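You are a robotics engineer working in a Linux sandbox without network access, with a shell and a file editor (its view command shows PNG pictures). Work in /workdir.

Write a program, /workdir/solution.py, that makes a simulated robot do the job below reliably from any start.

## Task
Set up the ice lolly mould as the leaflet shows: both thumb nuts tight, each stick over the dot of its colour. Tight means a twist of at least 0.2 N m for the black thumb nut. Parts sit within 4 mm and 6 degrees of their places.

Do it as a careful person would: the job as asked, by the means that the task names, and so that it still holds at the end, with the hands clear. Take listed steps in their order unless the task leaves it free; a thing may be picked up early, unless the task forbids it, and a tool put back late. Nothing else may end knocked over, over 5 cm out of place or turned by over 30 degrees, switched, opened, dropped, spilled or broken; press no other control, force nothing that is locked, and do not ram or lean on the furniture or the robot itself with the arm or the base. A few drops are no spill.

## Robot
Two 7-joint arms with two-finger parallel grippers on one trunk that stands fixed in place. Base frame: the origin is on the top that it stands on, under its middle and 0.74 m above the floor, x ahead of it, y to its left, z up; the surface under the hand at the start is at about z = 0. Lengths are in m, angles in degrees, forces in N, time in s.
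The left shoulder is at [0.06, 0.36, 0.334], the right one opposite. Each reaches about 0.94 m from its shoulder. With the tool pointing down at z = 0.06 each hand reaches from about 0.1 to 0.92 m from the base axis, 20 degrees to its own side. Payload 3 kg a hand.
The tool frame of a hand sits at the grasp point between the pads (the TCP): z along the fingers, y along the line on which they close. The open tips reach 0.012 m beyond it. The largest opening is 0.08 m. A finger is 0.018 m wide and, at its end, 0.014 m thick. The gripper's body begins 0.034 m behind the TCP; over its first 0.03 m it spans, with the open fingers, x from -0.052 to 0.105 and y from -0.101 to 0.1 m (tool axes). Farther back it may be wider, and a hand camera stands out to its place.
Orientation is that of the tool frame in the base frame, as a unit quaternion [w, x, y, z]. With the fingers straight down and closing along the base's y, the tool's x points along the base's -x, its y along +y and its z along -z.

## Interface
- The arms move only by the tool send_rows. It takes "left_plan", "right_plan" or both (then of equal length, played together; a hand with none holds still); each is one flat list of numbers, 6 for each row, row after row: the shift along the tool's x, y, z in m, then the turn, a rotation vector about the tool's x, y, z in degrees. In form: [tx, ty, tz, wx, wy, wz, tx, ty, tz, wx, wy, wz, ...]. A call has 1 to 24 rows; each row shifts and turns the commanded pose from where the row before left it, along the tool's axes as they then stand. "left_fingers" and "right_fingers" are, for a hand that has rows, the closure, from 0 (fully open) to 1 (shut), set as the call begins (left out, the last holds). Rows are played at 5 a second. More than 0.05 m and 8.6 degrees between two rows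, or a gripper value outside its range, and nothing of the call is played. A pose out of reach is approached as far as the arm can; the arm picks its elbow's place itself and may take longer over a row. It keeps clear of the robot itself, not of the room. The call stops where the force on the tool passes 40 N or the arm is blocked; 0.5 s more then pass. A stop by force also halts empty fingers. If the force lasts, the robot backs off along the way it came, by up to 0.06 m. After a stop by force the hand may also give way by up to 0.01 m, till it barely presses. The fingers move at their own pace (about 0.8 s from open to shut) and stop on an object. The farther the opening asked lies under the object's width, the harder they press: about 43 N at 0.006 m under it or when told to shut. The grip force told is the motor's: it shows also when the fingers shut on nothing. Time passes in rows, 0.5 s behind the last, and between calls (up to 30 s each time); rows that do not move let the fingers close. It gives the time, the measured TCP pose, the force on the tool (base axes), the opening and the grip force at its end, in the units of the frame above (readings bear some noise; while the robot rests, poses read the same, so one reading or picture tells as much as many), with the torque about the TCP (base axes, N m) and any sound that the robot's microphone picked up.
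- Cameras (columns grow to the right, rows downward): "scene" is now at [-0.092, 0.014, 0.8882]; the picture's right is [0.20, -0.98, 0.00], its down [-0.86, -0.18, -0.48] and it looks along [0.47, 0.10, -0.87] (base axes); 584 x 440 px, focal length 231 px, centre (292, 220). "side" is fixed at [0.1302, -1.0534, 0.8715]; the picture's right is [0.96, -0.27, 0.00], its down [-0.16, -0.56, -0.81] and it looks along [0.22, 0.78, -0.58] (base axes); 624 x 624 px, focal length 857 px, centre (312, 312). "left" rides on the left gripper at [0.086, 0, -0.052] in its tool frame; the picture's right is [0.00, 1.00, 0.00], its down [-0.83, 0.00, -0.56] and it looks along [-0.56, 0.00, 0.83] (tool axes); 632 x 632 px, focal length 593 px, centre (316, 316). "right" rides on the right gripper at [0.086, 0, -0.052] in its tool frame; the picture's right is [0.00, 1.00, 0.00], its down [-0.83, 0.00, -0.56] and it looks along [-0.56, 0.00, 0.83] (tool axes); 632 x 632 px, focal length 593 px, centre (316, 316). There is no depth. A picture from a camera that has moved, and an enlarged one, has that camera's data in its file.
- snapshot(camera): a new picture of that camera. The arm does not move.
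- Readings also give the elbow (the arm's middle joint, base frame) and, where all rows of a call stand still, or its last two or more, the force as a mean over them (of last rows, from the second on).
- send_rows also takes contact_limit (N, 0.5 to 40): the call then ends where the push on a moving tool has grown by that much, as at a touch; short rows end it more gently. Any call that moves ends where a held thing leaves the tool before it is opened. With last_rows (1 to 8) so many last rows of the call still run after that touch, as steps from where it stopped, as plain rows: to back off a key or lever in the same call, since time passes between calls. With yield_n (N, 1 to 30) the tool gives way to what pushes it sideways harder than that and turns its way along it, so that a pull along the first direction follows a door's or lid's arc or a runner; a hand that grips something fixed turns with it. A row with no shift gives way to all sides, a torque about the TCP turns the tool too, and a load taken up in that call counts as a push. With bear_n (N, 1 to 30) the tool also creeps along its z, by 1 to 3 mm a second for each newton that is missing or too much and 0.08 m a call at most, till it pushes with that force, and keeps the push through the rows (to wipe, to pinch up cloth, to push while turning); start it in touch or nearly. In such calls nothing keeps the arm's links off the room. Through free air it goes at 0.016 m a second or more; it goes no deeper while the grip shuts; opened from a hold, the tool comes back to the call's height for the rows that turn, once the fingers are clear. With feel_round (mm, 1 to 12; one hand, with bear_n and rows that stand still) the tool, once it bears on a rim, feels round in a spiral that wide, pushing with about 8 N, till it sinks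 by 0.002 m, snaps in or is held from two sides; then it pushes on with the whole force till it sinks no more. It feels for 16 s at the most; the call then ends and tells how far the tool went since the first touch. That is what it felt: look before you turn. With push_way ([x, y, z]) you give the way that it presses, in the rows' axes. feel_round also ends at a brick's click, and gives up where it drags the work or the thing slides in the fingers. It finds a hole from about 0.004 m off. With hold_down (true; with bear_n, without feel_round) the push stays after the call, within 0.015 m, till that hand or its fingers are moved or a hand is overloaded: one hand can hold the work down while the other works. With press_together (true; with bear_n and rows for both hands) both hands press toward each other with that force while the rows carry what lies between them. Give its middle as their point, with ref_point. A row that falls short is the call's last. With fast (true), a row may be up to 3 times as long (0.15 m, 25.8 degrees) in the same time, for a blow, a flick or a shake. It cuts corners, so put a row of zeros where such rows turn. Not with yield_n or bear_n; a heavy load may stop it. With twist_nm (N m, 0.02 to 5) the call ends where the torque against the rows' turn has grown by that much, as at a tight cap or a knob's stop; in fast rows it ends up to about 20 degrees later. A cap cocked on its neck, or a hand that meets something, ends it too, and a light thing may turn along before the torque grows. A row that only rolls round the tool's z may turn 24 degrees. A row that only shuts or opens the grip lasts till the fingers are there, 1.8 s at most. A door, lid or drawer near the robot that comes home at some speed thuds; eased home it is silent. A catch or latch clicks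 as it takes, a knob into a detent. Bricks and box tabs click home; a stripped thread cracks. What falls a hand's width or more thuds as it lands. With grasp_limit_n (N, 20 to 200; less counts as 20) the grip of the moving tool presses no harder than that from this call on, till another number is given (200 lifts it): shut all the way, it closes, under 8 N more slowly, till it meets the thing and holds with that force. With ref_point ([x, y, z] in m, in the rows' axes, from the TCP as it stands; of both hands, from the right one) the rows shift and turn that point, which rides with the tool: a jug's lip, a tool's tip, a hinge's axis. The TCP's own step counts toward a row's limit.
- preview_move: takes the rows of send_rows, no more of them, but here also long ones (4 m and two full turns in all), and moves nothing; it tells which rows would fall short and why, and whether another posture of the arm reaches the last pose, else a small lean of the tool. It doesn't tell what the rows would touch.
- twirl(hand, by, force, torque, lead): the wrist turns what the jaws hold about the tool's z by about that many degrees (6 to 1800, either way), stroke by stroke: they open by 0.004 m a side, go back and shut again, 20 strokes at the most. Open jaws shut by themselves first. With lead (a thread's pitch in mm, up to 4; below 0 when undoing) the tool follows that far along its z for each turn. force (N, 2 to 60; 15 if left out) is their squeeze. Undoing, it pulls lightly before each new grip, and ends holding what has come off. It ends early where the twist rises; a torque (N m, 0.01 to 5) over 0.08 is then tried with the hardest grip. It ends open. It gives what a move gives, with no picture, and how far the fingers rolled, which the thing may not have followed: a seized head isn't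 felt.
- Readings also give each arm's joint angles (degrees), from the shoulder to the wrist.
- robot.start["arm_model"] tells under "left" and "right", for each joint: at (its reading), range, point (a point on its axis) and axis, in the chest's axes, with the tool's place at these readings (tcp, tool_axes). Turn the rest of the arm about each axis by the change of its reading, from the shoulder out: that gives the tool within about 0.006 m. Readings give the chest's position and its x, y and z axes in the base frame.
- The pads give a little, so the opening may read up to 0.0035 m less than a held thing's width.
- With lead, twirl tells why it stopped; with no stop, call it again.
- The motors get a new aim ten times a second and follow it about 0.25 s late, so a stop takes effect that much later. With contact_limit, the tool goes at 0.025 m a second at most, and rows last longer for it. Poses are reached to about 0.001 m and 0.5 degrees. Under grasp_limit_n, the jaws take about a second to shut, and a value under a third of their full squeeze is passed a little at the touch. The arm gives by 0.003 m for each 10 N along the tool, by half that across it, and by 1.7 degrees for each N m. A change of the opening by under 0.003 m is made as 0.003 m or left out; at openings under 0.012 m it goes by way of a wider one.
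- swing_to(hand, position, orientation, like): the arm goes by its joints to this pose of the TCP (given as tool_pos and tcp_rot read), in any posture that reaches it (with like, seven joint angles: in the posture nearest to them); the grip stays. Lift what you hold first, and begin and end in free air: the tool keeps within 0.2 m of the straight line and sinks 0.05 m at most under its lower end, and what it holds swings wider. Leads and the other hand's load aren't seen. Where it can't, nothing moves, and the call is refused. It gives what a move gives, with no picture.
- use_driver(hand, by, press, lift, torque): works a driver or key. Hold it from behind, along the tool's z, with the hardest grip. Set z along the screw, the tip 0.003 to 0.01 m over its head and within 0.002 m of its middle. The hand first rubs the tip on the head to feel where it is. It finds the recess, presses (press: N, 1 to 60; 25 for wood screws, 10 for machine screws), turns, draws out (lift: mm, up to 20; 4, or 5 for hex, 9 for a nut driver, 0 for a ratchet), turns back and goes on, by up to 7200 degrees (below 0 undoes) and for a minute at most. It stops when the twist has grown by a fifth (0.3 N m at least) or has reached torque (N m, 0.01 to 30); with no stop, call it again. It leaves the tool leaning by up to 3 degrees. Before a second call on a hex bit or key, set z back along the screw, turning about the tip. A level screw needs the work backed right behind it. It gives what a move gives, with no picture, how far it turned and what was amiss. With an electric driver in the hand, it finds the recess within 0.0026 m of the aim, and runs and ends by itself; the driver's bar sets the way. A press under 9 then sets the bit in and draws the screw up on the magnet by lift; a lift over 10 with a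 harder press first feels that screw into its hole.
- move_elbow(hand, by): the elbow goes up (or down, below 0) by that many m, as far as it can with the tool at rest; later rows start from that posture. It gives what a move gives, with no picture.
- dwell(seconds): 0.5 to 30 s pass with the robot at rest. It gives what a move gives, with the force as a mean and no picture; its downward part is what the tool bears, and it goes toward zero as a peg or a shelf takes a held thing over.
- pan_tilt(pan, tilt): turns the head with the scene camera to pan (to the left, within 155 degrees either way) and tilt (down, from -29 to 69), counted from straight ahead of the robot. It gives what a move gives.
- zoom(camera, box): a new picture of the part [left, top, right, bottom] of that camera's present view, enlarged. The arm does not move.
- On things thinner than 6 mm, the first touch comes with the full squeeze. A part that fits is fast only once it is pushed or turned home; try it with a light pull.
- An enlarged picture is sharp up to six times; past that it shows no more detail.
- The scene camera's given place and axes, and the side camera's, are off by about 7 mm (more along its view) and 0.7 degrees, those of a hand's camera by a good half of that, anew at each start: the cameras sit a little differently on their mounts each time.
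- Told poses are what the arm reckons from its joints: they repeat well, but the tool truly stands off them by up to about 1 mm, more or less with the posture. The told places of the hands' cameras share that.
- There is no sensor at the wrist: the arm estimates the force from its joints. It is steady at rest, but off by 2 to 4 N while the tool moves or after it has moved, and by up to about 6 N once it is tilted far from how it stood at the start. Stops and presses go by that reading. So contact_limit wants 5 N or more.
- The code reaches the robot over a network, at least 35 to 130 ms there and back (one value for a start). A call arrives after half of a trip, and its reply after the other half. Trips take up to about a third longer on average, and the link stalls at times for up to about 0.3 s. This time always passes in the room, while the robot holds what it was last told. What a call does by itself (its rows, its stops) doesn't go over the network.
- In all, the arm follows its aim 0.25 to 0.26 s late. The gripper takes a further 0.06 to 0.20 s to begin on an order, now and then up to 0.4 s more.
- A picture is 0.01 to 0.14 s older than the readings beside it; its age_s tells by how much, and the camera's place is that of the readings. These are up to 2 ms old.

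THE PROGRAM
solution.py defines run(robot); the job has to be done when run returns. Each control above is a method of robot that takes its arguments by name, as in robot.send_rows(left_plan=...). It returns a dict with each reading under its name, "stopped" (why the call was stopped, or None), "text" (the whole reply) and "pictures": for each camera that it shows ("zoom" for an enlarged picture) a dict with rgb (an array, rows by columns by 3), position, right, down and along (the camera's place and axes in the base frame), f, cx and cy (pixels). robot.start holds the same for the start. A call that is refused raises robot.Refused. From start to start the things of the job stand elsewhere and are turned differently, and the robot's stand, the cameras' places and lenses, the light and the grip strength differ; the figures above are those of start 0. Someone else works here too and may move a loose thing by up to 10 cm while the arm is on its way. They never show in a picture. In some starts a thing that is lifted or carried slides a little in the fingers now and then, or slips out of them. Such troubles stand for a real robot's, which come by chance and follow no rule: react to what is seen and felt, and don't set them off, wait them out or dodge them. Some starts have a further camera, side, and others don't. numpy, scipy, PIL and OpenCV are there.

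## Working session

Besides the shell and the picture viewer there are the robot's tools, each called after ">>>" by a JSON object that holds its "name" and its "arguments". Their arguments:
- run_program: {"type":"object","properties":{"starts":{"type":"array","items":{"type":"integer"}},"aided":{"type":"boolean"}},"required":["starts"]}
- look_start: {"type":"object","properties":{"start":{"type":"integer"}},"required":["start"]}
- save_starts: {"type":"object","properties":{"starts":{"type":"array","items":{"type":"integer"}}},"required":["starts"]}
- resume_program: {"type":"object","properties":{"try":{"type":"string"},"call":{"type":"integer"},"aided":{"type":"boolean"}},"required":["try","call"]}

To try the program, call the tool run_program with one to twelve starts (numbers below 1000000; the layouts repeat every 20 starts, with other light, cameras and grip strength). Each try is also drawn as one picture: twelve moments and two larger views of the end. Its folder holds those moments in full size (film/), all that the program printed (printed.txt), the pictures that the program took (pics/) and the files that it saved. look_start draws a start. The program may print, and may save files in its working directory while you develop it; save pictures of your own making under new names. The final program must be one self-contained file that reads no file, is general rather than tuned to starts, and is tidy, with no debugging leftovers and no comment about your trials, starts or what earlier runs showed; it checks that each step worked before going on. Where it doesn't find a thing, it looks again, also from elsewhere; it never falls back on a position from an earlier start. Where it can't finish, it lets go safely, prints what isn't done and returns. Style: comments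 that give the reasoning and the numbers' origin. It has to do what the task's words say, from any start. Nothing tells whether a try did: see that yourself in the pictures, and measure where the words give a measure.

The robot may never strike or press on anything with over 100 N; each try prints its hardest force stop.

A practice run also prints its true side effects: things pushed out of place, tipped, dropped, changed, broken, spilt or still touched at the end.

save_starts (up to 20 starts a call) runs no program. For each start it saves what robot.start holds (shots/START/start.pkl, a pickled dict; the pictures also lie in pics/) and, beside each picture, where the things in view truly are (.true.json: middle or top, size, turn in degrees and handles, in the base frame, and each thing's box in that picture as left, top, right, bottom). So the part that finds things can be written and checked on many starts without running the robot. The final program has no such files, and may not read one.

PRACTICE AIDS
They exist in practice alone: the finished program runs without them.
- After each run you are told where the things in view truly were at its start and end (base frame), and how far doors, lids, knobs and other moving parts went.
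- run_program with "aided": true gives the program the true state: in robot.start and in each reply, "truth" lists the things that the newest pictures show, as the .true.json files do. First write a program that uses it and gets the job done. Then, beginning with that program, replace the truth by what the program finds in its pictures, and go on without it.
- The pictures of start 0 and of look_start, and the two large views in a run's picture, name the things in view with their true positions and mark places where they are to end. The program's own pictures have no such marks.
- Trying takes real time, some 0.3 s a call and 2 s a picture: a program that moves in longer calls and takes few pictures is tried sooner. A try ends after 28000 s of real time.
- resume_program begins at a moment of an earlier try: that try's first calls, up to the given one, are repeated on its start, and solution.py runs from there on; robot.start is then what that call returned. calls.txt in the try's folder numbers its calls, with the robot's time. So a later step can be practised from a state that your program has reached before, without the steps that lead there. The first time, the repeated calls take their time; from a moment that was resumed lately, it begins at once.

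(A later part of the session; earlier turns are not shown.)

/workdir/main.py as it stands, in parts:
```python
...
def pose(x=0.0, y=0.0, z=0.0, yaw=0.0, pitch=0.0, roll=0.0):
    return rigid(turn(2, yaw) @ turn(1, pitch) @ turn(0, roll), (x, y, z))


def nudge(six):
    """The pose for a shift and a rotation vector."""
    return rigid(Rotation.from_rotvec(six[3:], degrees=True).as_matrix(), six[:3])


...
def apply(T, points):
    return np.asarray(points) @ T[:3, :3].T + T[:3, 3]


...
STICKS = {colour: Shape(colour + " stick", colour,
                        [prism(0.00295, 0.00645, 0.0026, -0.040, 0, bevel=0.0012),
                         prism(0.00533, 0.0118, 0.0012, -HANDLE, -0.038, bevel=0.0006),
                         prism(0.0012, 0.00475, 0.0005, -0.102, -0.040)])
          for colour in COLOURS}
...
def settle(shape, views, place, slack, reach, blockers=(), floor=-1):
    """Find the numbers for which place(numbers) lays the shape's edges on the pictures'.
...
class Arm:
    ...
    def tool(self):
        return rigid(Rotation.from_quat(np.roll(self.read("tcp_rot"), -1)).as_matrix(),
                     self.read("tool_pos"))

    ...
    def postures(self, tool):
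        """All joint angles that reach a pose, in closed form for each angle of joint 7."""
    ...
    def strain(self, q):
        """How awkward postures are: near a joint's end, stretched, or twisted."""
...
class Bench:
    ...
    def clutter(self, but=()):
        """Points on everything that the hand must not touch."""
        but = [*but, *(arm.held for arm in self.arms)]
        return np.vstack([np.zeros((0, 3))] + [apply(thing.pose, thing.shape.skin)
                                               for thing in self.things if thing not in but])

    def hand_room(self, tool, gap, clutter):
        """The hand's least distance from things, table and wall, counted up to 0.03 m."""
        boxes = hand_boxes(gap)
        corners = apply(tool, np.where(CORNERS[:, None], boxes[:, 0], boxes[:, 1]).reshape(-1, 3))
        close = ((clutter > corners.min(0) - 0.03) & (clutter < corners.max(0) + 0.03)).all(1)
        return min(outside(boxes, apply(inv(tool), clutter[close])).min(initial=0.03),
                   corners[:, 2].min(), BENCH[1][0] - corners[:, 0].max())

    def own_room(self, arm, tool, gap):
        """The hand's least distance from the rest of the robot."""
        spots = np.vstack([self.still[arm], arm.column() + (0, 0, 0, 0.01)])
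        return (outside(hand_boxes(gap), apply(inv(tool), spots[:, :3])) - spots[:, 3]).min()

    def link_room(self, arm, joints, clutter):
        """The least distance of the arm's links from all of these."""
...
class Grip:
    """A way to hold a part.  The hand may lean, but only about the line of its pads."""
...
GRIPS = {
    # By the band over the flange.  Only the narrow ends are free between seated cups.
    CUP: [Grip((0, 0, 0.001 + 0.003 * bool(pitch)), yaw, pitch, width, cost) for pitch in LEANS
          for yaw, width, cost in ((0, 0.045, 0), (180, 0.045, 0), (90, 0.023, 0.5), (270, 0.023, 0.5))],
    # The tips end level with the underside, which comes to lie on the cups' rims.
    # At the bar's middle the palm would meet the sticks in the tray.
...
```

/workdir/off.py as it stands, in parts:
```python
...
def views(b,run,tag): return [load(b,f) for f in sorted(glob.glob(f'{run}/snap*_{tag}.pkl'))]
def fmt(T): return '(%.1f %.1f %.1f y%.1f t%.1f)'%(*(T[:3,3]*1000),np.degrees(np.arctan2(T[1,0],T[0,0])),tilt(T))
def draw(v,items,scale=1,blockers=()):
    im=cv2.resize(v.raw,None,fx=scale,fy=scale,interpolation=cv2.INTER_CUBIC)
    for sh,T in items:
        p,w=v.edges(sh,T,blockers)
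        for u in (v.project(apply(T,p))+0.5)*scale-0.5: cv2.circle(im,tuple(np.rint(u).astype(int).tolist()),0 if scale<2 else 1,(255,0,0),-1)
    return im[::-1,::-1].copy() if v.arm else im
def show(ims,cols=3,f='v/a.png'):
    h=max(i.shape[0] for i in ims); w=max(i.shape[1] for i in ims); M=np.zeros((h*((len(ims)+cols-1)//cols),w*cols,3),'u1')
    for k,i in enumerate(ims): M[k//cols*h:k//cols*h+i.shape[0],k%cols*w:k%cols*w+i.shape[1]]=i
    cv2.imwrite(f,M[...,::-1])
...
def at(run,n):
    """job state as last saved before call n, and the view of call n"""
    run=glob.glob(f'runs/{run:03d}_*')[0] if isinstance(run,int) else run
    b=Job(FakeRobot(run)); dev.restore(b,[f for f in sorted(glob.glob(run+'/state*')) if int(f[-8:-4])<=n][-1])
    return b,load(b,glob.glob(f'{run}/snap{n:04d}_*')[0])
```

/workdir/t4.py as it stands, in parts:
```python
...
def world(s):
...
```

```bash
cd /workdir && grep -v '^  #' runs/016_start7/log.txt | cut -c1-200 | sed -n '/PLAN guide/,$p' | head -120
```

```text
PLAN guide bar right 1.8 1.0 (60.0 0.0 4.5 y180.0 t180.0) 0 (352.2 -390.5 37.6 y0.7 t0.0)
see guide bar (352.2 -390.5 37.6 y0.7 t0.0) (351.7 -390.7 38.1 y0.7 t0.0) 0.99 True
see guide bar (351.7 -390.7 38.1 y0.7 t0.0) (351.6 -390.6 37.7 y0.7 t0.1) 0.89 True
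   both (351.7 -390.6 37.7 y0.7 t0.1)
held guide bar [-0.1  0.2  0.1] [-0.   0.2 -0. ] 0.76
base frame (297.0 0.2 0.0 y86.7 t0.0) (297.4 0.3 0.0 y86.9 t0.0) 0.71
miss [61.51  3.33 37.12]
held guide bar [-0.1 -0.   0.2] [-0.3  0.1 -0. ] 0.72
base frame (297.0 0.2 0.0 y86.7 t0.0) (296.3 0.7 -0.3 y86.7 t0.0) 0.88
miss [0.63 0.47 0.6 ]
held guide bar [-0. -0.  0.] [-0.1  0.   0. ] 0.72
base frame (297.0 0.2 0.0 y86.7 t0.0) (296.5 0.5 -0.1 y86.7 t0.0) 0.93
miss [1.45 0.45 0.52]
held guide bar [ 0.   0.  -0.1] [-0.1 -0.1 -0. ] 0.75
base frame (297.0 0.2 0.0 y86.7 t0.0) (296.6 0.5 -0.2 y86.7 t0.0) 0.95
miss [0.74 0.4  0.46]
held guide bar [ 0. -0.  0.] [-0.  0.  0.] 0.72
base frame (297.0 0.2 0.0 y86.7 t0.0) (296.5 0.4 -0.1 y86.7 t0.0) 0.95
miss [0.87 0.13 0.52]
entry True 8.0
lowered (0.3 -0.5 6.6 y-0.1 t0.2)
confirm guide bar (0.2 0.1 0.6 y0.0 t0.1) 0.8 0.83
PLAN thumb nut left 0.0 0.0 (0.0 0.0 -1.0 y30.0 t180.0) 0 (265.0 -221.7 34.9 y-1.2 t0.0)
see thumb nut (265.0 -221.7 34.9 y-1.2 t0.0) (264.6 -221.7 35.9 y-2.0 t0.0) 0.89 True
see thumb nut (264.6 -221.7 35.9 y-2.0 t0.0) (264.4 -222.0 35.4 y-2.9 t0.0) 0.9 True
   both (264.5 -221.9 35.6 y-3.1 t0.0)
held thumb nut [-1.4 -0.   0.1] [-0.3  0.6 -0.1] 0.98
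base frame (297.0 0.2 0.0 y86.7 t0.0) (296.6 0.3 -0.0 y86.8 t0.0) 1.0
miss [ 0.35  0.17 36.68]
held thumb nut [-1.4 -0.   0.1] [-0.3  0.7 -0. ] 0.89
base frame (297.0 0.2 0.0 y86.7 t0.0) (296.7 0.2 0.1 y86.8 t0.1) 0.99
miss [0.34 0.08 0.12]
entry False 4.5
felt True 5.1
lowered (-0.5 0.6 -1.1 y-0.1 t0.5)
confirm thumb nut (-0.2 0.5 0.7 y1.3 t0.2) 1.1 0.75
TIGHTEN left 0.9 [ 68.  11.  -4. 129.   1.  40. -89.]
base frame (297.0 0.2 0.0 y86.7 t0.0) (296.8 1.2 1.1 y86.9 t0.1) 0.99
base frame (296.8 1.2 0.0 y86.9 t0.0) (294.4 1.1 -0.3 y86.4 t0.0) 1.0
confirm thumb nut (0.2 -1.5 2.2 y1.2 t0.2) 2.8 0.5
TROUBLE the thumb nut did not get tight
review frame (294.4 1.1 0.0 y86.4 t0.0) (294.8 0.9 0.1 y86.4 t0.1) 0.9739413680781759
STOCK leaflet(529.0 35.0 0.0 y0.0 t0.0) frame(294.8 0.9 0.0 y86.4 t0.0) cup holder(345.4 329.6 20.6 y90.0 t0.0) tray(351.2 -300.8 20.8 y-89.3 t0.0) thumb nut(266.0 -301.5 34.9 y-0.3 t0.0) pink stick(3
TIGHTEN left 0.8 [ 68.  11.  -3. 130.   1.  39.   1.]
base frame (294.8 0.9 0.0 y86.4 t0.0) (294.4 0.4 -0.0 y86.4 t0.0) 0.97
base frame (294.4 0.4 0.0 y86.4 t0.0) (294.5 1.0 0.4 y86.2 t0.1) 1.0
confirm thumb nut (0.6 -0.7 0.8 y-0.6 t0.4) 1.3 0.55
PLAN thumb nut left 5.0 1.0 (0.0 0.0 2.0 y180.0 t165.0) 1 (266.0 -301.5 34.9 y-0.3 t0.0)
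see thumb nut (266.0 -301.5 34.9 y-0.3 t0.0) (265.6 -302.2 35.6 y-4.0 t0.0) 0.86 True
see thumb nut (265.6 -302.2 35.6 y-4.0 t0.0) (265.2 -302.0 35.7 y-6.8 t0.0) 0.84 True
   both (265.7 -302.2 34.9 y0.1 t0.0)
held thumb nut [-0.2 -0.  -0.5] [ 0.2  2.7 -0.1] 0.92
base frame (294.5 1.0 0.0 y86.2 t0.0) (294.6 0.8 -0.2 y86.3 t0.0) 1.0
miss [ 3.67  6.53 36.63]
held thumb nut [-0.6  0.1 -0.1] [ 0.3  1.6 -0.1] 0.54
base frame (294.5 1.0 0.0 y86.2 t0.0) (294.7 0.9 0.2 y86.4 t0.1) 1.0
miss [0.09 0.05 0.06]
entry False 4.8
felt True 4.8
lowered (0.2 0.2 -0.8 y-0.6 t0.2)
confirm thumb nut (0.4 0.4 -1.2 y0.9 t0.3) 1.4 0.56
TIGHTEN right 0.9 [ 64.  11.  -1. 128.   0.  40. -53.]
base frame (294.5 1.0 0.0 y86.2 t0.0) (294.6 0.8 -0.0 y86.5 t0.1) 1.0
base frame (294.6 0.8 0.0 y86.5 t0.0) (294.5 1.3 -0.2 y86.2 t0.0) 0.94
confirm thumb nut (-0.3 0.0 1.0 y0.8 t0.2) 1.2 0.57
TROUBLE the thumb nut did not get tight
review frame (294.5 1.3 0.0 y86.2 t0.0) (294.8 1.2 0.3 y86.3 t0.0) 0.9674267100977199
STOCK leaflet(529.0 35.0 0.0 y0.0 t0.0) frame(294.8 1.2 0.0 y86.3 t0.0) cup holder(345.1 330.2 20.6 y90.0 t0.0) tray(351.3 -300.7 21.1 y-89.3 t0.0) pink stick(370.8 -269.0 107.1 y-89.6 t2.2) pink stic
TIGHTEN right 0.8 [ 64.  12.  -0. 128.  -0.  39. -23.]
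base frame (294.8 1.2 0.0 y86.3 t0.0) (294.4 1.2 -0.2 y86.3 t0.1) 0.97
base frame (294.4 1.2 0.0 y86.3 t0.0) (293.9 1.2 -0.2 y86.3 t0.1) 0.98
confirm thumb nut (0.8 -0.5 0.7 y-1.1 t0.5) 1.3 0.52
PLAN pink stick right 0.0 0.0 (0.0 0.0 -8.0 y-90.0 t180.0) 2 (450.3 -268.1 107.1 y-89.8 t2.2)
see pink stick (450.3 -268.1 107.1 y-89.8 t2.2) (449.3 -269.3 106.8 y-89.7 t2.7) 0.95 True
see pink stick (449.3 -269.3 106.8 y-89.7 t2.7) (449.1 -269.2 106.7 y-89.4 t2.7) 0.92 True
   both (449.4 -269.2 106.4 y-89.4 t2.7)
held pink stick [ 1.6  0.3 -0.4] [ 0.1 -2.  -0.3] 1.0
base guide bar (293.4 1.4 98.9 y86.3 t0.0) (294.3 1.5 99.0 y86.3 t0.0) 0.92
miss [ 1.61  0.31 48.28]
held pink stick [-0.2  0.1  0.1] [ 0.1  0.  -0.2] 0.97
base guide bar (293.4 1.4 98.9 y86.3 t0.0) (294.3 1.5 99.2 y86.3 t0.1) 0.92
miss [0.17 0.58 0.07]
held pink stick [-0.1 -0.   0. ] [-0.  0. -0.] 0.99
base guide bar (293.4 1.4 98.9 y86.3 t0.0) (294.3 1.4 99.2 y86.4 t0.1) 0.91
miss [0.04 0.19 0.1 ]
entry True 8.3
lowered (0.2 0.2 3.2 y-0.1 t0.2)
confirm pink stick (0.1 -0.3 1.9 y-0.5 t0.5) 2.0 1.0
PLAN pink stick left 0.2 0.5 (0.0 0.0 -8.0 y-90.0 t180.0) 5 (370.8 -269.0 107.1 y-89.6 t2.2)
see pink stick (370.8 -269.0 107.1 y-89.6 t2.2) (369.2 -270.6 107.0 y-89.4 t2.8) 0.95 True
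see pink stick (369.2 -270.6 107.0 y-89.4 t2.8) (369.1 -270.6 106.9 y-89.1 t2.8) 0.97 True
   both (369.4 -270.6 106.7 y-89.1 t2.8)
held pink stick [ 1.6 -0.  -0.9] [ 0.  -2.  -0.2] 1.0
base guide bar (293.4 1.4 98.9 y86.3 t0.0) (294.0 1.2 99.3 y86.3 t0.0) 0.98
miss [ 1.32  0.43 48.65]
held pink stick [ 0.5 -0.  -0.4] [-0.  -0.3  0. ] 1.0
base guide bar (293.4 1.4 98.9 y86.3 t0.0) (294.0 1.2 99.1 y86.3 t0.0) 0.98
miss [0.35 0.34 0.69]
held pink stick [ 0.1  0.  -0.1] [0.  0.  0.1] 1.0
base guide bar (293.4 1.4 98.9 y86.3 t0.0) (294.1 1.4 99.2 y86.3 t0.0) 0.98
miss [0.44 0.29 0.13]
held pink stick [-0. -0.  0.] [-0.1 -0.  -0. ] 1.0
base guide bar (293.4 1.4 98.9 y86.3 t0.0) (294.1 1.4 98.9 y86.3 t0.0) 0.98
miss [0.44 0.56 0.04]
held pink stick [ 0.   0.  -0.1] [0.1 0.  0. ] 1.0
base guide bar (293.4 1.4 98.9 y86.3 t0.0) (294.1 1.4 99.3 y86.3 t0.0) 0.98
miss [0.37 0.49 0.29]
entry True 7.5
lowered (0.5 -0.9 3.1 y-0.1 t0.4)
confirm pink stick (0.5 -0.2 1.3 y-0.0 t0.4) 1.5 1.0
PLAN yellow stick right 0.0 0.0 (0.0 0.0 -8.0 y90.0 t180.0) 4 (449.6 -207.9 107.1 y-90.4 t1.8)
see yellow stick (449.6 -207.9 107.1 y-90.4 t1.8) (450.5 -209.5 106.5 y-89.5 t3.0) 0.87 True
see yellow stick (450.5 -209.5 106.5 y-89.5 t3.0) (450.1 -209.6 105.8 y-89.3 t3.0) 0.92 True
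   both (449.9 -209.6 105.6 y-89.3 t3.0)
held yellow stick [ 0.3  0.3 -0.7] [ 0.   0.3 -0.1] 0.93
base guide bar (293.4 1.4 98.9 y86.3 t0.0) (294.1 1.7 98.9 y86.4 t0.0) 0.98
miss [ 0.74  0.59 49.08]
held yellow stick [-0.8 -0.1 -0.1] [-0.2  2.4  0. ] 0.9
base guide bar (293.4 1.4 98.9 y86.3 t0.0) (294.1 1.7 99.0 y86.3 t0.1) 0.97
miss [2.78 0.66 0.49]
```

```bash
cd /workdir && grep -n -B7 -A1 'TROUBLE the cup' runs/016_start0/log.txt runs/016_start7/log.txt | cut -c17-260; grep twirl runs/016_start7/log.txt | cut -c1-500
```

```text
log.txt-217-  #162 270.2 (291) send_rows l  p[0.2325, 0.5871, 0.1214] F[0.1, 1.3, -1.8] g0.0608/0.1 q[-72, -15, 18, 172, 37, 33, 41]
log.txt-218-  #163 snapshot {'camera': 'left'}
log.txt-219-see cup (232.4 587.1 82.4 y127.7 t0.0) (232.3 587.2 82.3 y127.9 t0.0) 0.94 True
log.txt-220-   both (232.3 587.1 82.4 y127.9 t0.0)
log.txt-221-  #164 272.3 (293) send_rows l {'contact_limit': 8} p[0.2323, 0.587, 0.0865] F[1.3, -0.7, 0.1] g0.0608/0.0 q[-70, -5, 18, 170, 42, 24, 36]
log.txt-222-  #165 274.0 (295) send_rows l {'grasp_limit_n': 200, 'fingers': 1.0} p[0.2323, 0.587, 0.0866] F[1.3, -0.6, 0.2] g0.0451/43.6 q[-70, -5, 18, 170, 42, 24, 36]
log.txt-223-  #166 275.2 (296) send_rows l  p[0.2324, 0.5873, 0.1167] F[-0.1, 0.5, 0.4] g0.0182/0.1 q[-71, -14, 17, 171, 37, 32, 41] !! stopped in row 3 (left hand): the held thing left the tool; the commanded pose is now the measured one
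log.txt:224:TROUBLE the cup slipped out of the fingers
log.txt-225-  #167 277.2 (297) send_rows l  p[0.2318, 0.5872, 0.1871] F[1.0, 1.2, -2.2] g0.0/32.8 q[-72, -30, 16, 170, 30, 49, 47]

log.txt-141-see cup (440.9 -71.9 82.1 y6.6 t0.0) (441.0 -71.9 82.6 y6.9 t0.0) 0.97 True
log.txt-142-   both (440.7 -71.9 82.8 y6.8 t0.0)
log.txt-143-  #112 197.9 (216) send_rows l {'contact_limit': 8} p[0.4414, -0.072, 0.0837] F[-1.0, -0.7, 0.8] g0.0609/0.1 q[45, 28, 3, 121, -3, 31, 57]
log.txt-144-  #113 199.6 (217) send_rows l {'grasp_limit_n': 200, 'fingers': 1.0} p[0.441, -0.072, 0.0837] F[-0.5, -1.6, 0.8] g0.0449/40.0 q[45, 28, 3, 121, -3, 31, 57]
log.txt-145-  #114 200.8 (218) send_rows l  p[0.4408, -0.0718, 0.1135] F[-0.6, -0.4, -1.3] g0.0449/39.6 q[45, 24, 4, 122, -2, 35, 57]
log.txt-146-  #115 202.1 (221) send_rows l  p[0.4413, -0.0711, 0.233] F[-1.0, -1.4, -1.4] g0.0449/40.3 q[44, 11, 5, 120, -1, 49, 55]
log.txt-147-  #116 204.0 (223) swing_to l  p[0.3841, -0.0567, 0.2377] F[-0.2, 0.8, 0.2] g0.0/19.8 q[43, 4, 10, 129, -2, 47, 21] !! heard: thud stopped (left hand): the held thing left the tool; the commanded pose is now the measured one
log.txt:148:TROUBLE the cup slipped out of the fingers
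log.txt-149-  #117 206.0 (225) send_rows l  p[0.3839, -0.0564, 0.3072] F[-0.5, -1.0, -0.3] g0.0/30.3 q[42, -2, 10, 125, 0, 57, 20]
  #306 540.7 (608) twirl l {'by': 1800, 'torque': 0.32, 'lead': 1.25} p[0.2877, -0.1252, 0.1183] F[-0.1, 0.4, 1.3] g0.0412/0.0 q[4, 36, 60, 127, -47, 44, -197] !! fingers rolled: 1040.0 strokes: 7
  #307 602.3 (688) twirl l {'by': 900, 'torque': 0.32, 'lead': 1.25} p[0.2864, -0.1243, 0.1152] F[-0.8, -0.9, -0.4] g0.0409/0.1 q[2, 39, 62, 127, -52, 46, -194] !! fingers rolled: 900.0 strokes: 6
  #340 681.1 (776) twirl l {'by': 1800, 'torque': 0.32, 'lead': 1.25} p[0.2858, -0.1247, 0.1141] F[0.9, -0.6, 1.3] g0.0389/0.0 q[27, 23, 36, 130, -25, 33, -165] !! fingers rolled: 198.0 strokes: 3 stopped: the twist at the wrist rose to the torque asked for
  #377 801.8 (905) twirl r {'by': 1800, 'torque': 0.32, 'lead': 1.25} p[0.3025, 0.127, 0.1184] F[-0.8, 1.5, 0.4] g0.0415/0.0 q[102, 24, -38, 127, 27, 37, 118] !! fingers rolled: 1090.0 strokes: 7
  #378 865.1 (984) twirl r {'by': 900, 'torque': 0.32, 'lead': 1.25} p[0.3027, 0.1271, 0.1153] F[-1.6, 1.2, -1.4] g0.0415/0.0 q[102, 25, -37, 127, 27, 36, 119] !! fingers rolled: 900.0 strokes: 6
  #410 947.6 (1085) twirl r {'by': 1800, 'torque': 0.32, 'lead': 1.25} p[0.3023, 0.1267, 0.1142] F[-0.6, 1.5, -0.7] g0.0386/0.0 q[66, 20, -2, 129, 1, 32, -20] !! fingers rolled: 164.0 strokes: 4 stopped: the twist at the wrist rose to the torque asked for
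```

```bash
cd /workdir && W=170 ./lg 016_start7 'PLAN yellow' | grep -v '^base' | head -70
```

```text
PLAN yellow stick right 0.0 0.0 (0.0 0.0 -8.0 y90.0 t180.0) 4 (449.6 -207.9 107.1 y-90.4 t1.8)
  #477 1028.9 (1180) rows r {'lim': 200, 'fingers': 0.725} p[0.2852, -0.7488, 0.4322] F[-1.0, -0.1, -0.7] g0.022/0.2
  #478 1031.3 (1182) swing_to l  p[0.4743, 0.405, 0.335] F[-0.6, -0.1, 0.6] g0.0151/0.1
  #479 1033.8 (1183) swing_to l  p[0.2852, 0.7497, 0.4321] F[0.5, 0.3, 0.8] g0.0151/0.1
  #480 1038.3 (1186) swing_to r  p[0.4485, -0.2101, 0.2443] F[0.2, 1.0, 0.3] g0.022/0.1
  #481 1039.0 (1186) rows r  p[0.4484, -0.21, 0.2442] F[0.2, 1.1, 0.4] g0.022/0.1
see yellow stick (449.6 -207.9 107.1 y-90.4 t1.8) (450.5 -209.5 106.5 y-89.5 t3.0) 0.87 True
  #483 1040.8 (1188) rows r  p[0.4506, -0.2089, 0.1331] F[-0.1, 0.8, 0.1] g0.022/0.0
  #484 1041.6 (1189) rows r  p[0.4505, -0.2089, 0.1333] F[0.0, 0.8, 0.1] g0.022/0.0
see yellow stick (450.5 -209.5 106.5 y-89.5 t3.0) (450.1 -209.6 105.8 y-89.3 t3.0) 0.92 True
   both (449.9 -209.6 105.6 y-89.3 t3.0)
  #486 1043.9 (1191) rows r {'contact_limit': 8} p[0.4506, -0.2084, 0.0972] F[-0.6, 1.5, 1.2] g0.022/0.0
  #487 1045.0 (1192) rows r {'lim': 200, 'fingers': 1.0} p[0.4506, -0.2084, 0.0973] F[-0.7, 1.4, 1.3] g0.0061/40.0
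  #488 1046.2 (1194) rows r  p[0.45, -0.2085, 0.1273] F[-0.9, 1.7, -1.2] g0.0061/40.1
  #489 1047.6 (1195) rows r  p[0.4487, -0.2106, 0.2444] F[-0.5, 0.1, -1.6] g0.0061/40.0
  #490 1053.6 (1202) swing_to r  p[0.2969, 0.0562, 0.2439] F[-1.0, -0.1, -0.5] g0.0061/40.4
  #491 1054.3 (1203) rows r  p[0.297, 0.0561, 0.2439] F[-1.0, -0.1, -0.5] g0.0061/39.8
held yellow stick [ 0.3  0.3 -0.7] [ 0.   0.3 -0.1] 0.93
miss [ 0.74  0.59 49.08]
  #493 1055.8 (1206) rows r  p[0.2972, 0.0559, 0.195] F[-0.5, 1.1, 1.3] g0.0061/40.2
  #494 1056.6 (1206) rows r  p[0.2972, 0.0558, 0.1952] F[-0.5, 1.0, 1.2] g0.0061/40.0
held yellow stick [-0.8 -0.1 -0.1] [-0.2  2.4  0. ] 0.9
miss [2.78 0.66 0.49]
  #496 1057.5 (1208) rows r  p[0.2969, 0.0556, 0.1949] F[-0.1, 1.6, -0.3] g0.0061/39.7
  #497 1058.3 (1209) rows r  p[0.297, 0.0557, 0.195] F[-0.1, 1.7, -0.3] g0.0061/40.2
held yellow stick [-0.9  0.   0.1] [0.  2.1 0.1] 0.91
miss [2.56 0.96 0.29]
  #499 1059.9 (1212) rows r  p[0.2957, 0.0547, 0.1949] F[0.7, 0.4, 0.8] g0.0061/39.8
  #500 1060.7 (1213) rows r  p[0.2956, 0.0547, 0.1948] F[0.7, 0.4, 0.9] g0.0061/40.0
held yellow stick [ 0.  -0.   0.1] [-0.  -0.4  0.2] 0.92
miss [0.99 0.83 0.06]
  #502 1061.8 (1215) rows r  p[0.2955, 0.0556, 0.1946] F[0.2, 0.7, 0.5] g0.0061/39.7
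  #503 1062.5 (1216) rows r  p[0.2954, 0.0557, 0.1948] F[0.3, 0.7, 0.4] g0.0061/39.9
held yellow stick [-0.6  0.1 -0.1] [ 0.   2.1 -0.1] 0.91
miss [2.89 0.27 0.33]
  #505 1063.4 (1218) rows r  p[0.2943, 0.0557, 0.1948] F[0.3, 0.8, 0.2] g0.0061/40.4
  #506 1064.2 (1218) rows r  p[0.2944, 0.0556, 0.1946] F[0.4, 0.8, 0.3] g0.0061/40.0
held yellow stick [-0.5 -0.  -0.1] [-0.   1.8  0.4] 0.81
miss [2.79 0.26 0.21]
  #508 1065.1 (1220) rows r  p[0.2949, 0.0559, 0.1944] F[0.9, 1.1, 1.3] g0.0061/40.4
  #509 1065.8 (1221) rows r  p[0.2949, 0.0559, 0.1945] F[0.9, 1.1, 1.4] g0.0061/40.0
held yellow stick [0.8 0.  0.2] [ 0.1 -3.2 -0.2] 0.8
miss [4.47 0.39 0.52]
  #511 1066.7 (1223) rows r  p[0.2955, 0.0547, 0.1944] F[0.1, 0.1, 1.0] g0.0061/40.6
  #512 1068.2 (1225) rows r {'contact_limit': 6} p[0.2955, 0.0554, 0.1922] F[0.8, 0.5, 1.8] g0.0061/40.3 !! stopped in row 4 (right hand)
entry False -0.7
  #513 1069.5 (1227) rows r  p[0.2951, 0.0548, 0.2269] F[-1.8, 0.4, -1.7] g0.0061/39.8
  #514 1070.3 (1228) rows r  p[0.2951, 0.0548, 0.2269] F[-1.8, 0.4, -1.7] g0.0061/40.4
held yellow stick [-0.6 -0.  -0. ] [-0.1  1.7  0.1] 0.81
miss [ 2.06  0.57 32.21]
  #516 1071.7 (1230) rows r  p[0.2944, 0.0552, 0.1941] F[-0.9, 1.5, -0.3] g0.0061/39.8
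  #517 1072.5 (1231) rows r  p[0.2943, 0.0554, 0.1946] F[-1.0, 1.8, -0.2] g0.0061/39.5
held yellow stick [-0.5  0.  -0.2] [0.  1.9 0.2] 0.85
miss [3.12 0.3  0.71]
  #519 1073.4 (1233) rows r  p[0.2939, 0.0552, 0.1945] F[0.4, 0.9, -0.8] g0.0061/40.0
  #520 1074.1 (1234) rows r  p[0.294, 0.0552, 0.1943] F[0.4, 0.9, -0.8] g0.0061/39.9
held yellow stick [ 1.  -0.   0.2] [ 0.  -3.9 -0.3] 0.78
miss [5.25 0.54 0.82]
  #522 1075.0 (1235) rows r  p[0.2956, 0.0553, 0.1944] F[-0.4, 2.5, 1.0] g0.0061/39.9
  #523 1075.8 (1236) rows r  p[0.2955, 0.0552, 0.1946] F[-0.4, 2.4, 1.0] g0.0061/39.7
held yellow stick [-0.7 -0.1 -0.1] [-0.1  2.3  0.2] 0.82
miss [2.68 0.36 0.23]
  #525 1076.7 (1238) rows r  p[0.2941, 0.055, 0.1944] F[-0.2, 1.1, 0.0] g0.0061/39.4
  #526 1077.5 (1239) rows r  p[0.2942, 0.0551, 0.1944] F[-0.2, 1.2, 0.0] g0.0061/39.7
held yellow stick [0.2 0.  0.2] [ 0.1 -1.4 -0. ] 0.85
miss [1.68 0.77 0.3 ]
  #528 1078.5 (1241) rows r  p[0.2954, 0.0553, 0.1941] F[-0.8, 0.2, 0.6] g0.0061/39.7
  #529 1079.2 (1242) rows r  p[0.295, 0.0556, 0.1942] F[-1.2, 0.3, 0.7] g0.0061/39.7
held yellow stick [-0.6  0.  -0.2] [0.  2.2 0. ] 0.83
miss [2.9  0.27 0.36]
```

```bash
cd /workdir && export OMP_NUM_THREADS=1 && cat > t5.py <<'E'
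from off import *
ims=[]
for n in (492,495,510):
    b,v=at('runs/016_start7',n)
    ims.append(v.raw[::-1,::-1])
fs=sorted(glob.glob('runs/016_start7/snap04[3-7]*_stick.pkl')); print([f[-14:-10] for f in fs])
b,v=at('runs/016_start7',int(fs[-2][-14:-10])); ims.append(v.raw[::-1,::-1])
show(ims,2)
print([t for t in at('runs/016_start7',495)[1].truth if 'stick' in t['name'] and t['centre'][2]>.12])
E
python3 t5.py
```

```text
['0430', '0433', '0440', '0447', '0450', '0457', '0460', '0463', '0466', '0469', '0476']
[{'name': 'lolly stick', 'centre': [0.299, 0.056, 0.153], 'size': [0.011, 0.024, 0.102], 'yaw': 86.0, 'tilt': 0, 'foot_top_z': [0.102, 0.204]}]
```

View /workdir/v/a.png

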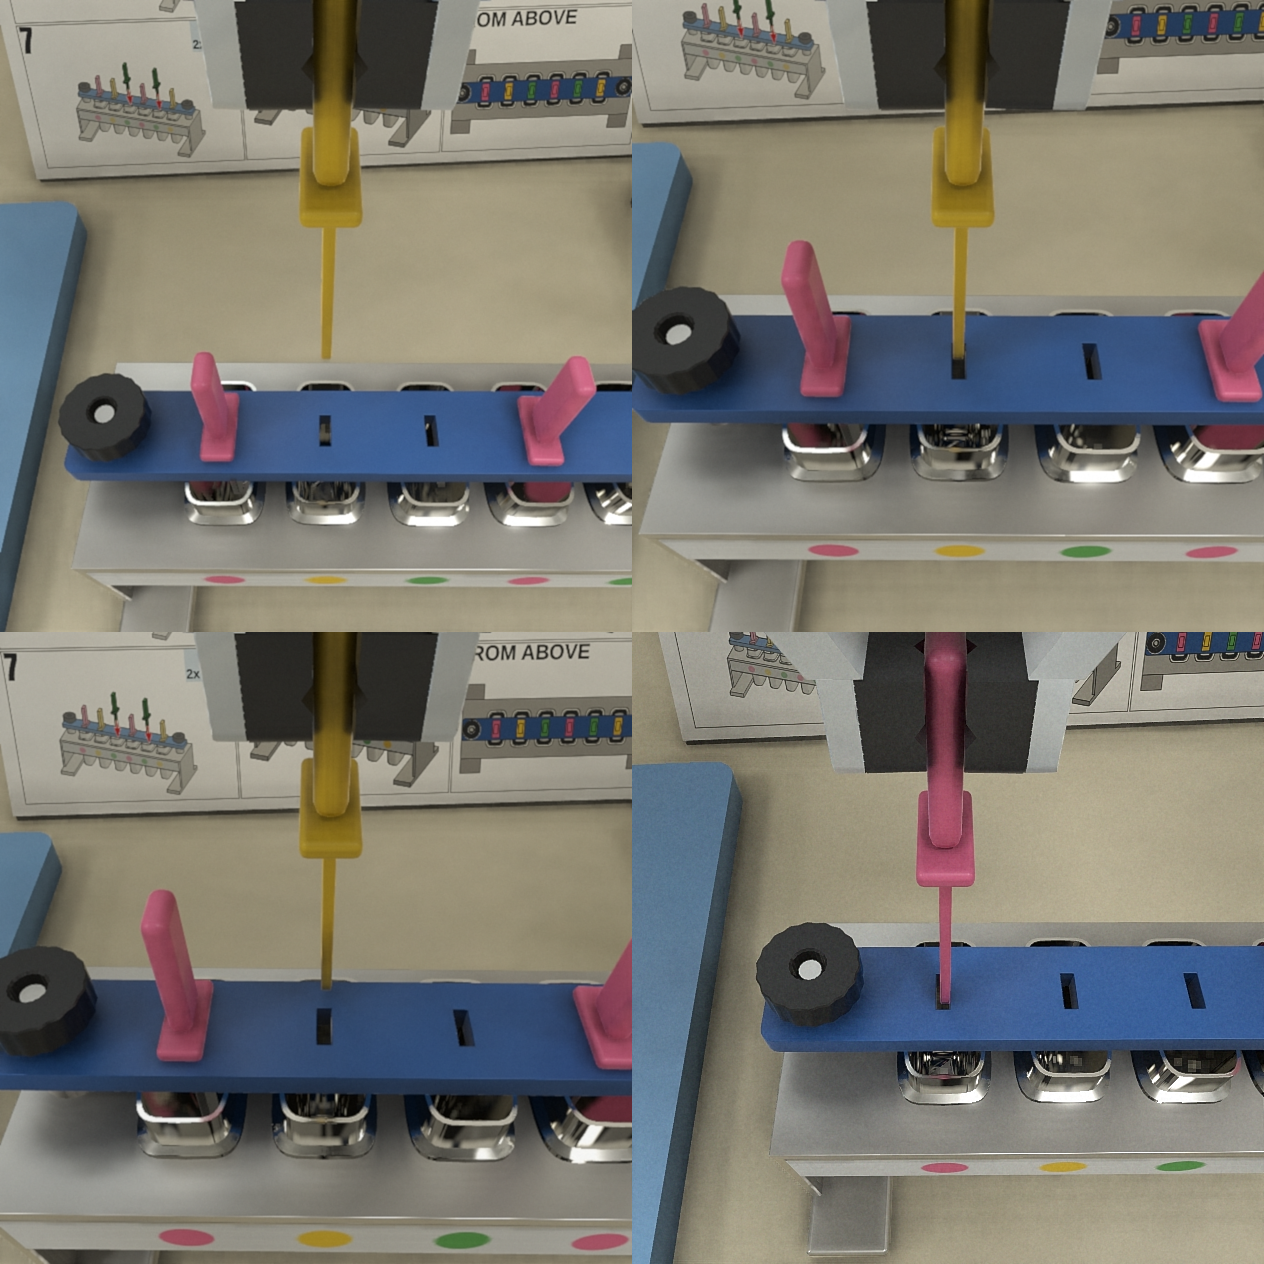

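```bash
cd /workdir && export OMP_NUM_THREADS=1 && cat > t5.py <<'E'
from off import *
ims=[]
for n,c in ((492,'yellow'),(495,'yellow'),(469,'pink')):
    b,v=at('runs/016_start7',n); sh=STICKS[c]; g=GRIPS[sh][0].tool
    for k in range(3):
        where,s=settle(sh,[v],lambda six: v.tool@nudge(six)@inv(g),(0.002, 0.0007, 0.001, 1, 3, 1),25)
        g=inv(where)@v.tool; print(n,1000*apply(inv(g),[(0,0,0),(0,0,-.102)]).ravel(),s)
    im=draw(v,[(sh,where)],3); ims.append(im[:1180,800:1200])
show(ims,3)
E
python3 t5.py
```

```text
492 [ 0.969  0.317 -8.97  -3.058  0.139 92.95 ] 1.0
492 [ 1.292  0.348 -9.278 -2.849  0.139 92.637] 1.0
492 [ 1.374  0.351 -9.354 -2.803  0.14  92.56 ] 1.0
495 [-1.837  0.138 -8.89   3.4    0.391 92.975] 0.8949771689497716
495 [-1.74   0.14  -8.992  3.491  0.392 92.874] 0.8954545454545455
495 [-1.715  0.139 -9.016  3.506  0.392 92.85 ] 0.8954545454545455
469 [ 1.36   0.007 -8.774  0.411 -0.109 93.222] 0.9651741293532339
469 [ 1.613  0.003 -9.019  0.527 -0.109 92.975] 0.9653465346534653
469 [ 1.691  0.006 -9.092  0.555 -0.109 92.901] 0.9653465346534653
```

View /workdir/v/a.png

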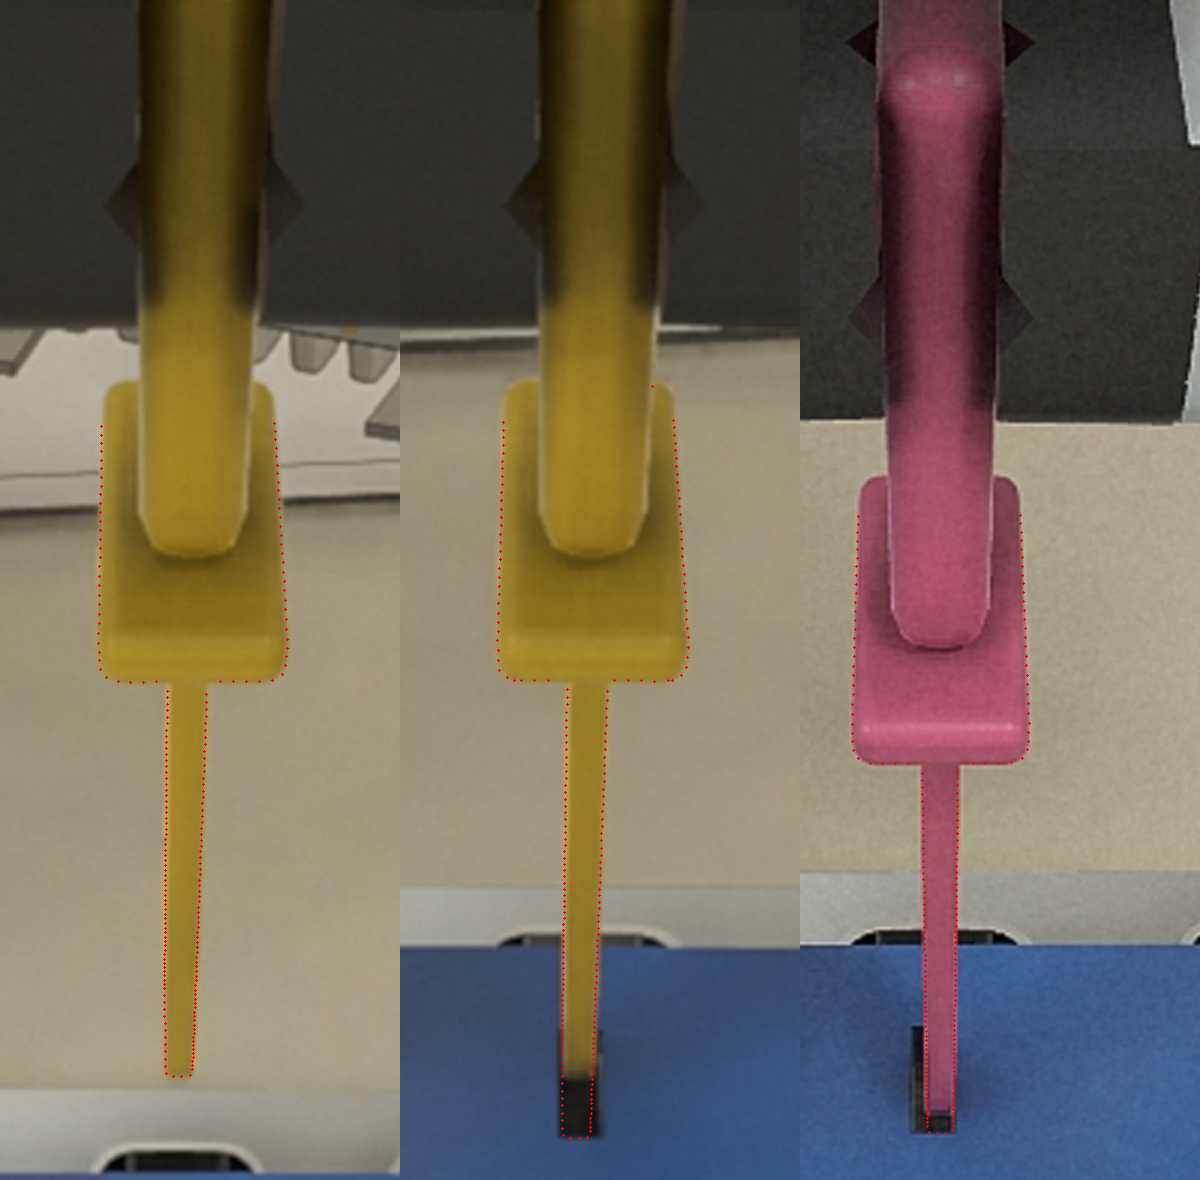

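```bash
cd /workdir && export OMP_NUM_THREADS=1
ls runs/016_start0/*review* runs/002_start17 runs/007_start17 | head -60; cat > t5.py <<'E'
from off import *
b,v=at('runs/016_start0',163); V=views(b,'runs/016_start0','review')[:6]
show([v.raw[::-1,::-1] for v in V[:2]],2)
print([t for t in V[0].truth if 'cup' in t['name'] and t['tilt']>10])
E
python3 t5.py
```

```text
runs/016_start0/snap0170_review.pkl
runs/016_start0/snap0173_review.pkl
runs/016_start0/snap0176_review.pkl
runs/016_start0/snap0180_review.pkl
runs/016_start0/snap0183_review.pkl
runs/016_start0/snap0186_review.pkl
runs/016_start0/snap0239_review.pkl
runs/016_start0/snap0242_review.pkl
runs/016_start0/snap0245_review.pkl
runs/016_start0/snap0249_review.pkl
runs/016_start0/snap0252_review.pkl
runs/016_start0/snap0255_review.pkl
runs/016_start0/snap0259_review.pkl
runs/016_start0/snap0262_review.pkl
runs/016_start0/snap0265_review.pkl
runs/016_start0/snap0269_review.pkl
runs/016_start0/snap0272_review.pkl
runs/016_start0/snap0275_review.pkl

runs/002_start17:
pics

runs/007_start17:
calls.txt
film
film.png
log.txt
pics
printed.txt
snap0006_scene.pkl
snap0009_survey.pkl
snap0012_survey.pkl
snap0015_survey.pkl
snap0018_frame.pkl
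snap0021_frame.pkl
snap0024_frame.pkl
snap0027_frame.pkl
snap0031_survey.pkl
snap0034_survey.pkl
snap0037_survey.pkl
snap0040_frame.pkl
snap0043_frame.pkl
snap0046_frame.pkl
snap0049_frame.pkl
solution.py
start.pkl
[{'name': 'lolly mould cup', 'centre': [0.314, 0.599, 0.012], 'size': [0.029, 0.051, 0.082], 'yaw': 25.0, 'tilt': 85, 'foot_top_z': [-0.006, 0.03]}]
```

View /workdir/v/a.png

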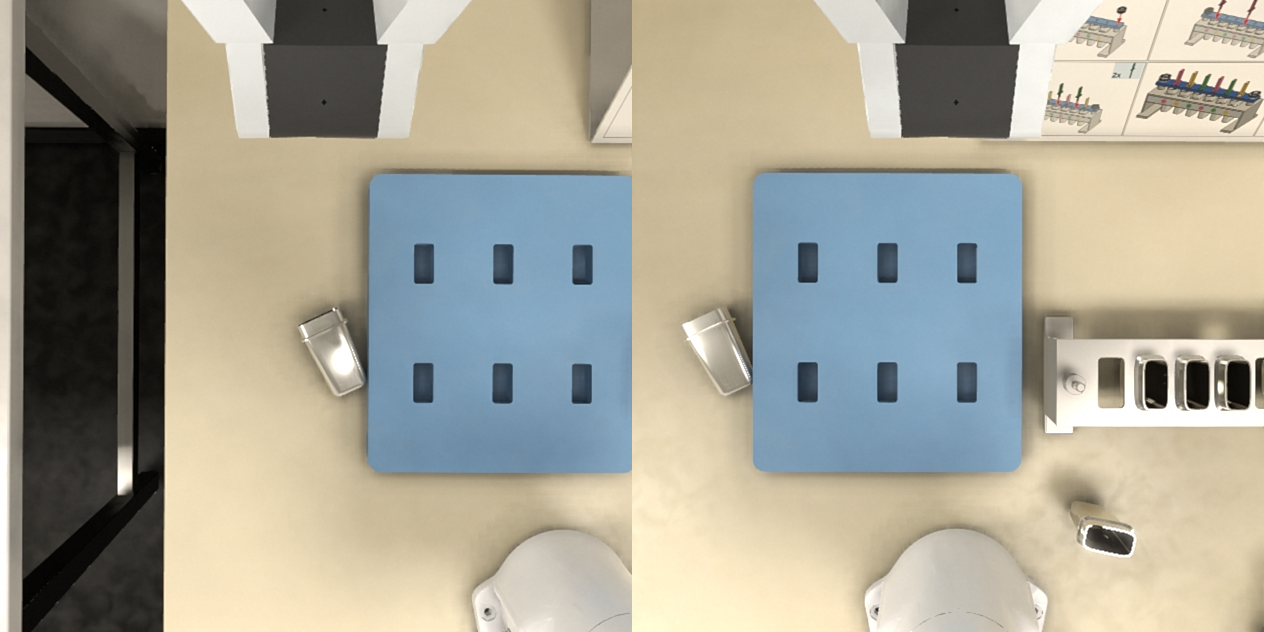

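```bash
cd /workdir && export OMP_NUM_THREADS=1 && cat > t6.py <<'E'
from t4 import *
from collections import Counter
for s,sh,xy in ((1,CUP,(.127,.231)),(19,CUP,(.172,.465)),(4,NUT,0),(11,NUT,0),(16,NUT,0),(18,NUT,0)):
    b=world(s)
    th=min(b.all(sh),key=lambda t:norm(t.pose[:2,3]-(xy or (.06,-.5))))
    b.things=[t for t in b.things if t is th or t.shape not in (CUP,NUT,BAR)]
    cl=b.clutter(but=[th]); print(s,fmt(th.pose))
    for a in b.arms:
        rows=[]
        for yaw in (range(0,360,90) if sh is CUP else range(0,360,15)):
          for p in range(-60,61,5):
            g=Grip((0,0,.004 if sh is CUP else .002),yaw,p,.026 if sh is NUT else (.045,.023)[yaw//90%2]); T=th.pose@g.tool; gap=g.width+SPREAD
            q=a.postures(T)
            if not len(q): continue
            st=a.strain(q); i=np.argsort(st)[:30]; i=i[np.isfinite(st[i])]
            if not len(i): continue
            lr=np.array([b.link_room(a,q[k],cl) for k in i]); k=np.argmin(st[i]+((.04-lr).clip(0)/.02)**2)
            hr,ow=b.hand_room(T,gap,cl),b.own_room(a,T,gap)
            if hr<.0004: continue
            w=b.way(a,g,th,th.pose,SPREAD,cl)
            rows.append((st[i[k]]+(max(0,.04-lr[k])/.02)**2+(max(0,.04-ow)/.02)**2,f'   {a.side} yaw{yaw} p{p} strain{st[i[k]]:.1f} link{lr[k]:.3f} hand{hr:.3f} own{ow:.3f} {q[i[k]].round()} way {w and round(w.cost,1)}'))
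        for r in sorted(rows)[:2]: print(r[1])
print(b.arms[0].low,b.arms[0].high,b.arms[1].low,b.arms[1].high)
E
python3 t6.py
```

```text
1 (127.0 231.0 82.0 y-61.0 t0.0)
   left yaw180 p-60 strain0.1 link0.103 hand0.003 own0.048 [  66.   10.   -4.  161.    1.   70. -180.] way 4.2
   left yaw0 p60 strain0.1 link0.103 hand0.030 own0.039 [ 66.  10.  -4. 161.   1.  70.  -0.] way 4.2
   right yaw180 p-25 strain0.3 link0.047 hand0.030 own0.031 [ 74.  28.  12. 125.  53.  10. -86.] way 2.1
   right yaw180 p-30 strain0.5 link0.035 hand0.030 own0.037 [  69.   29.   18.  124.   68.    9. -102.] way 3.5
19 (172.0 465.0 82.0 y-126.0 t0.0)
   left yaw180 p60 strain0.0 link0.121 hand0.030 own0.044 [-48.  11.  -0. 159.   5.  70.   1.] way 4.1
   left yaw180 p55 strain0.3 link0.134 hand0.030 own0.033 [-47.   7.  -2. 163.   5.  66.   1.] way 5.3
   right yaw90 p60 strain2.0 link0.013 hand0.030 own-0.016 [46. 86. 59. 57.  1. 43. 88.] way None
   right yaw90 p55 strain2.4 link0.006 hand0.030 own-0.018 [ 45.  88.  64.  56. -13.  43.  97.] way None
4 (238.0 -397.0 35.0 y-111.0 t0.0)
   left yaw120 p25 strain2.5 link0.018 hand0.002 own0.006 [ 50.  84.  53.  46. -31.  69.  86.] way 8.7
   left yaw315 p-10 strain2.3 link-0.003 hand0.004 own0.034 [ 44.  84.  63.  56. -60.  67. -64.] way None
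   right yaw105 p25 strain3.3 link0.041 hand0.002 own0.008 [-121.   69.   72.  168.  -83.   82.   48.] way None
   right yaw90 p25 strain3.3 link0.042 hand0.005 own0.006 [-125.   69.   71.  168.  -82.   78.   56.] way None
11 (243.0 -423.0 35.0 y-85.0 t0.0)
   left yaw120 p25 strain2.0 link0.012 hand0.002 own0.036 [ 52.  77.  39.  54. -17.  51. 108.] way 5.7
   left yaw120 p20 strain2.2 link-0.000 hand0.004 own0.033 [ 57.  75.  33.  52. -15.  53. 109.] way None
   right yaw345 p50 strain1.5 link0.096 hand0.003 own0.014 [-33.  14. -10. 167.  58.  52.  -2.] way 7.8
   right yaw105 p25 strain3.5 link0.041 hand0.003 own0.030 [-116.   62.   75.  168.  -86.   82.   26.] way None
16 (177.0 -555.0 35.0 y-100.0 t0.0)
   right yaw345 p50 strain0.1 link0.096 hand0.003 own0.078 [-82.  17.   4. 157.  34.  54.   6.] way 3.4
   right yaw345 p45 strain0.2 link0.107 hand0.002 own0.075 [-70.  15.  -4. 160.  38.  50.   4.] way 4.3
18 (250.0 -399.0 35.0 y-89.0 t0.0)
   left yaw120 p25 strain1.5 link0.026 hand0.002 own0.035 [ 46.  75.  45.  63. -23.  50. 106.] way 3.7
   left yaw105 p25 strain2.2 link0.028 hand0.002 own0.021 [ 48.  82.  52.  49. -30.  64.  92.] way 5.3
   right yaw75 p25 strain2.7 link0.040 hand0.002 own0.021 [-123.   77.   71.  166.  -84.   88.   54.] way 5.9
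   right yaw120 p25 strain3.6 link0.043 hand0.002 own0.035 [-105.   51.   75.  169.  -83.   72.   24.] way None
[-164.  -99. -164.    6. -164.  -33. -209.] [164.  99. 164. 174. 164. 179. 119.] [-164.  -99. -164.    6. -164.  -33. -209.] [164.  99. 164. 174. 164. 179. 119.]
```

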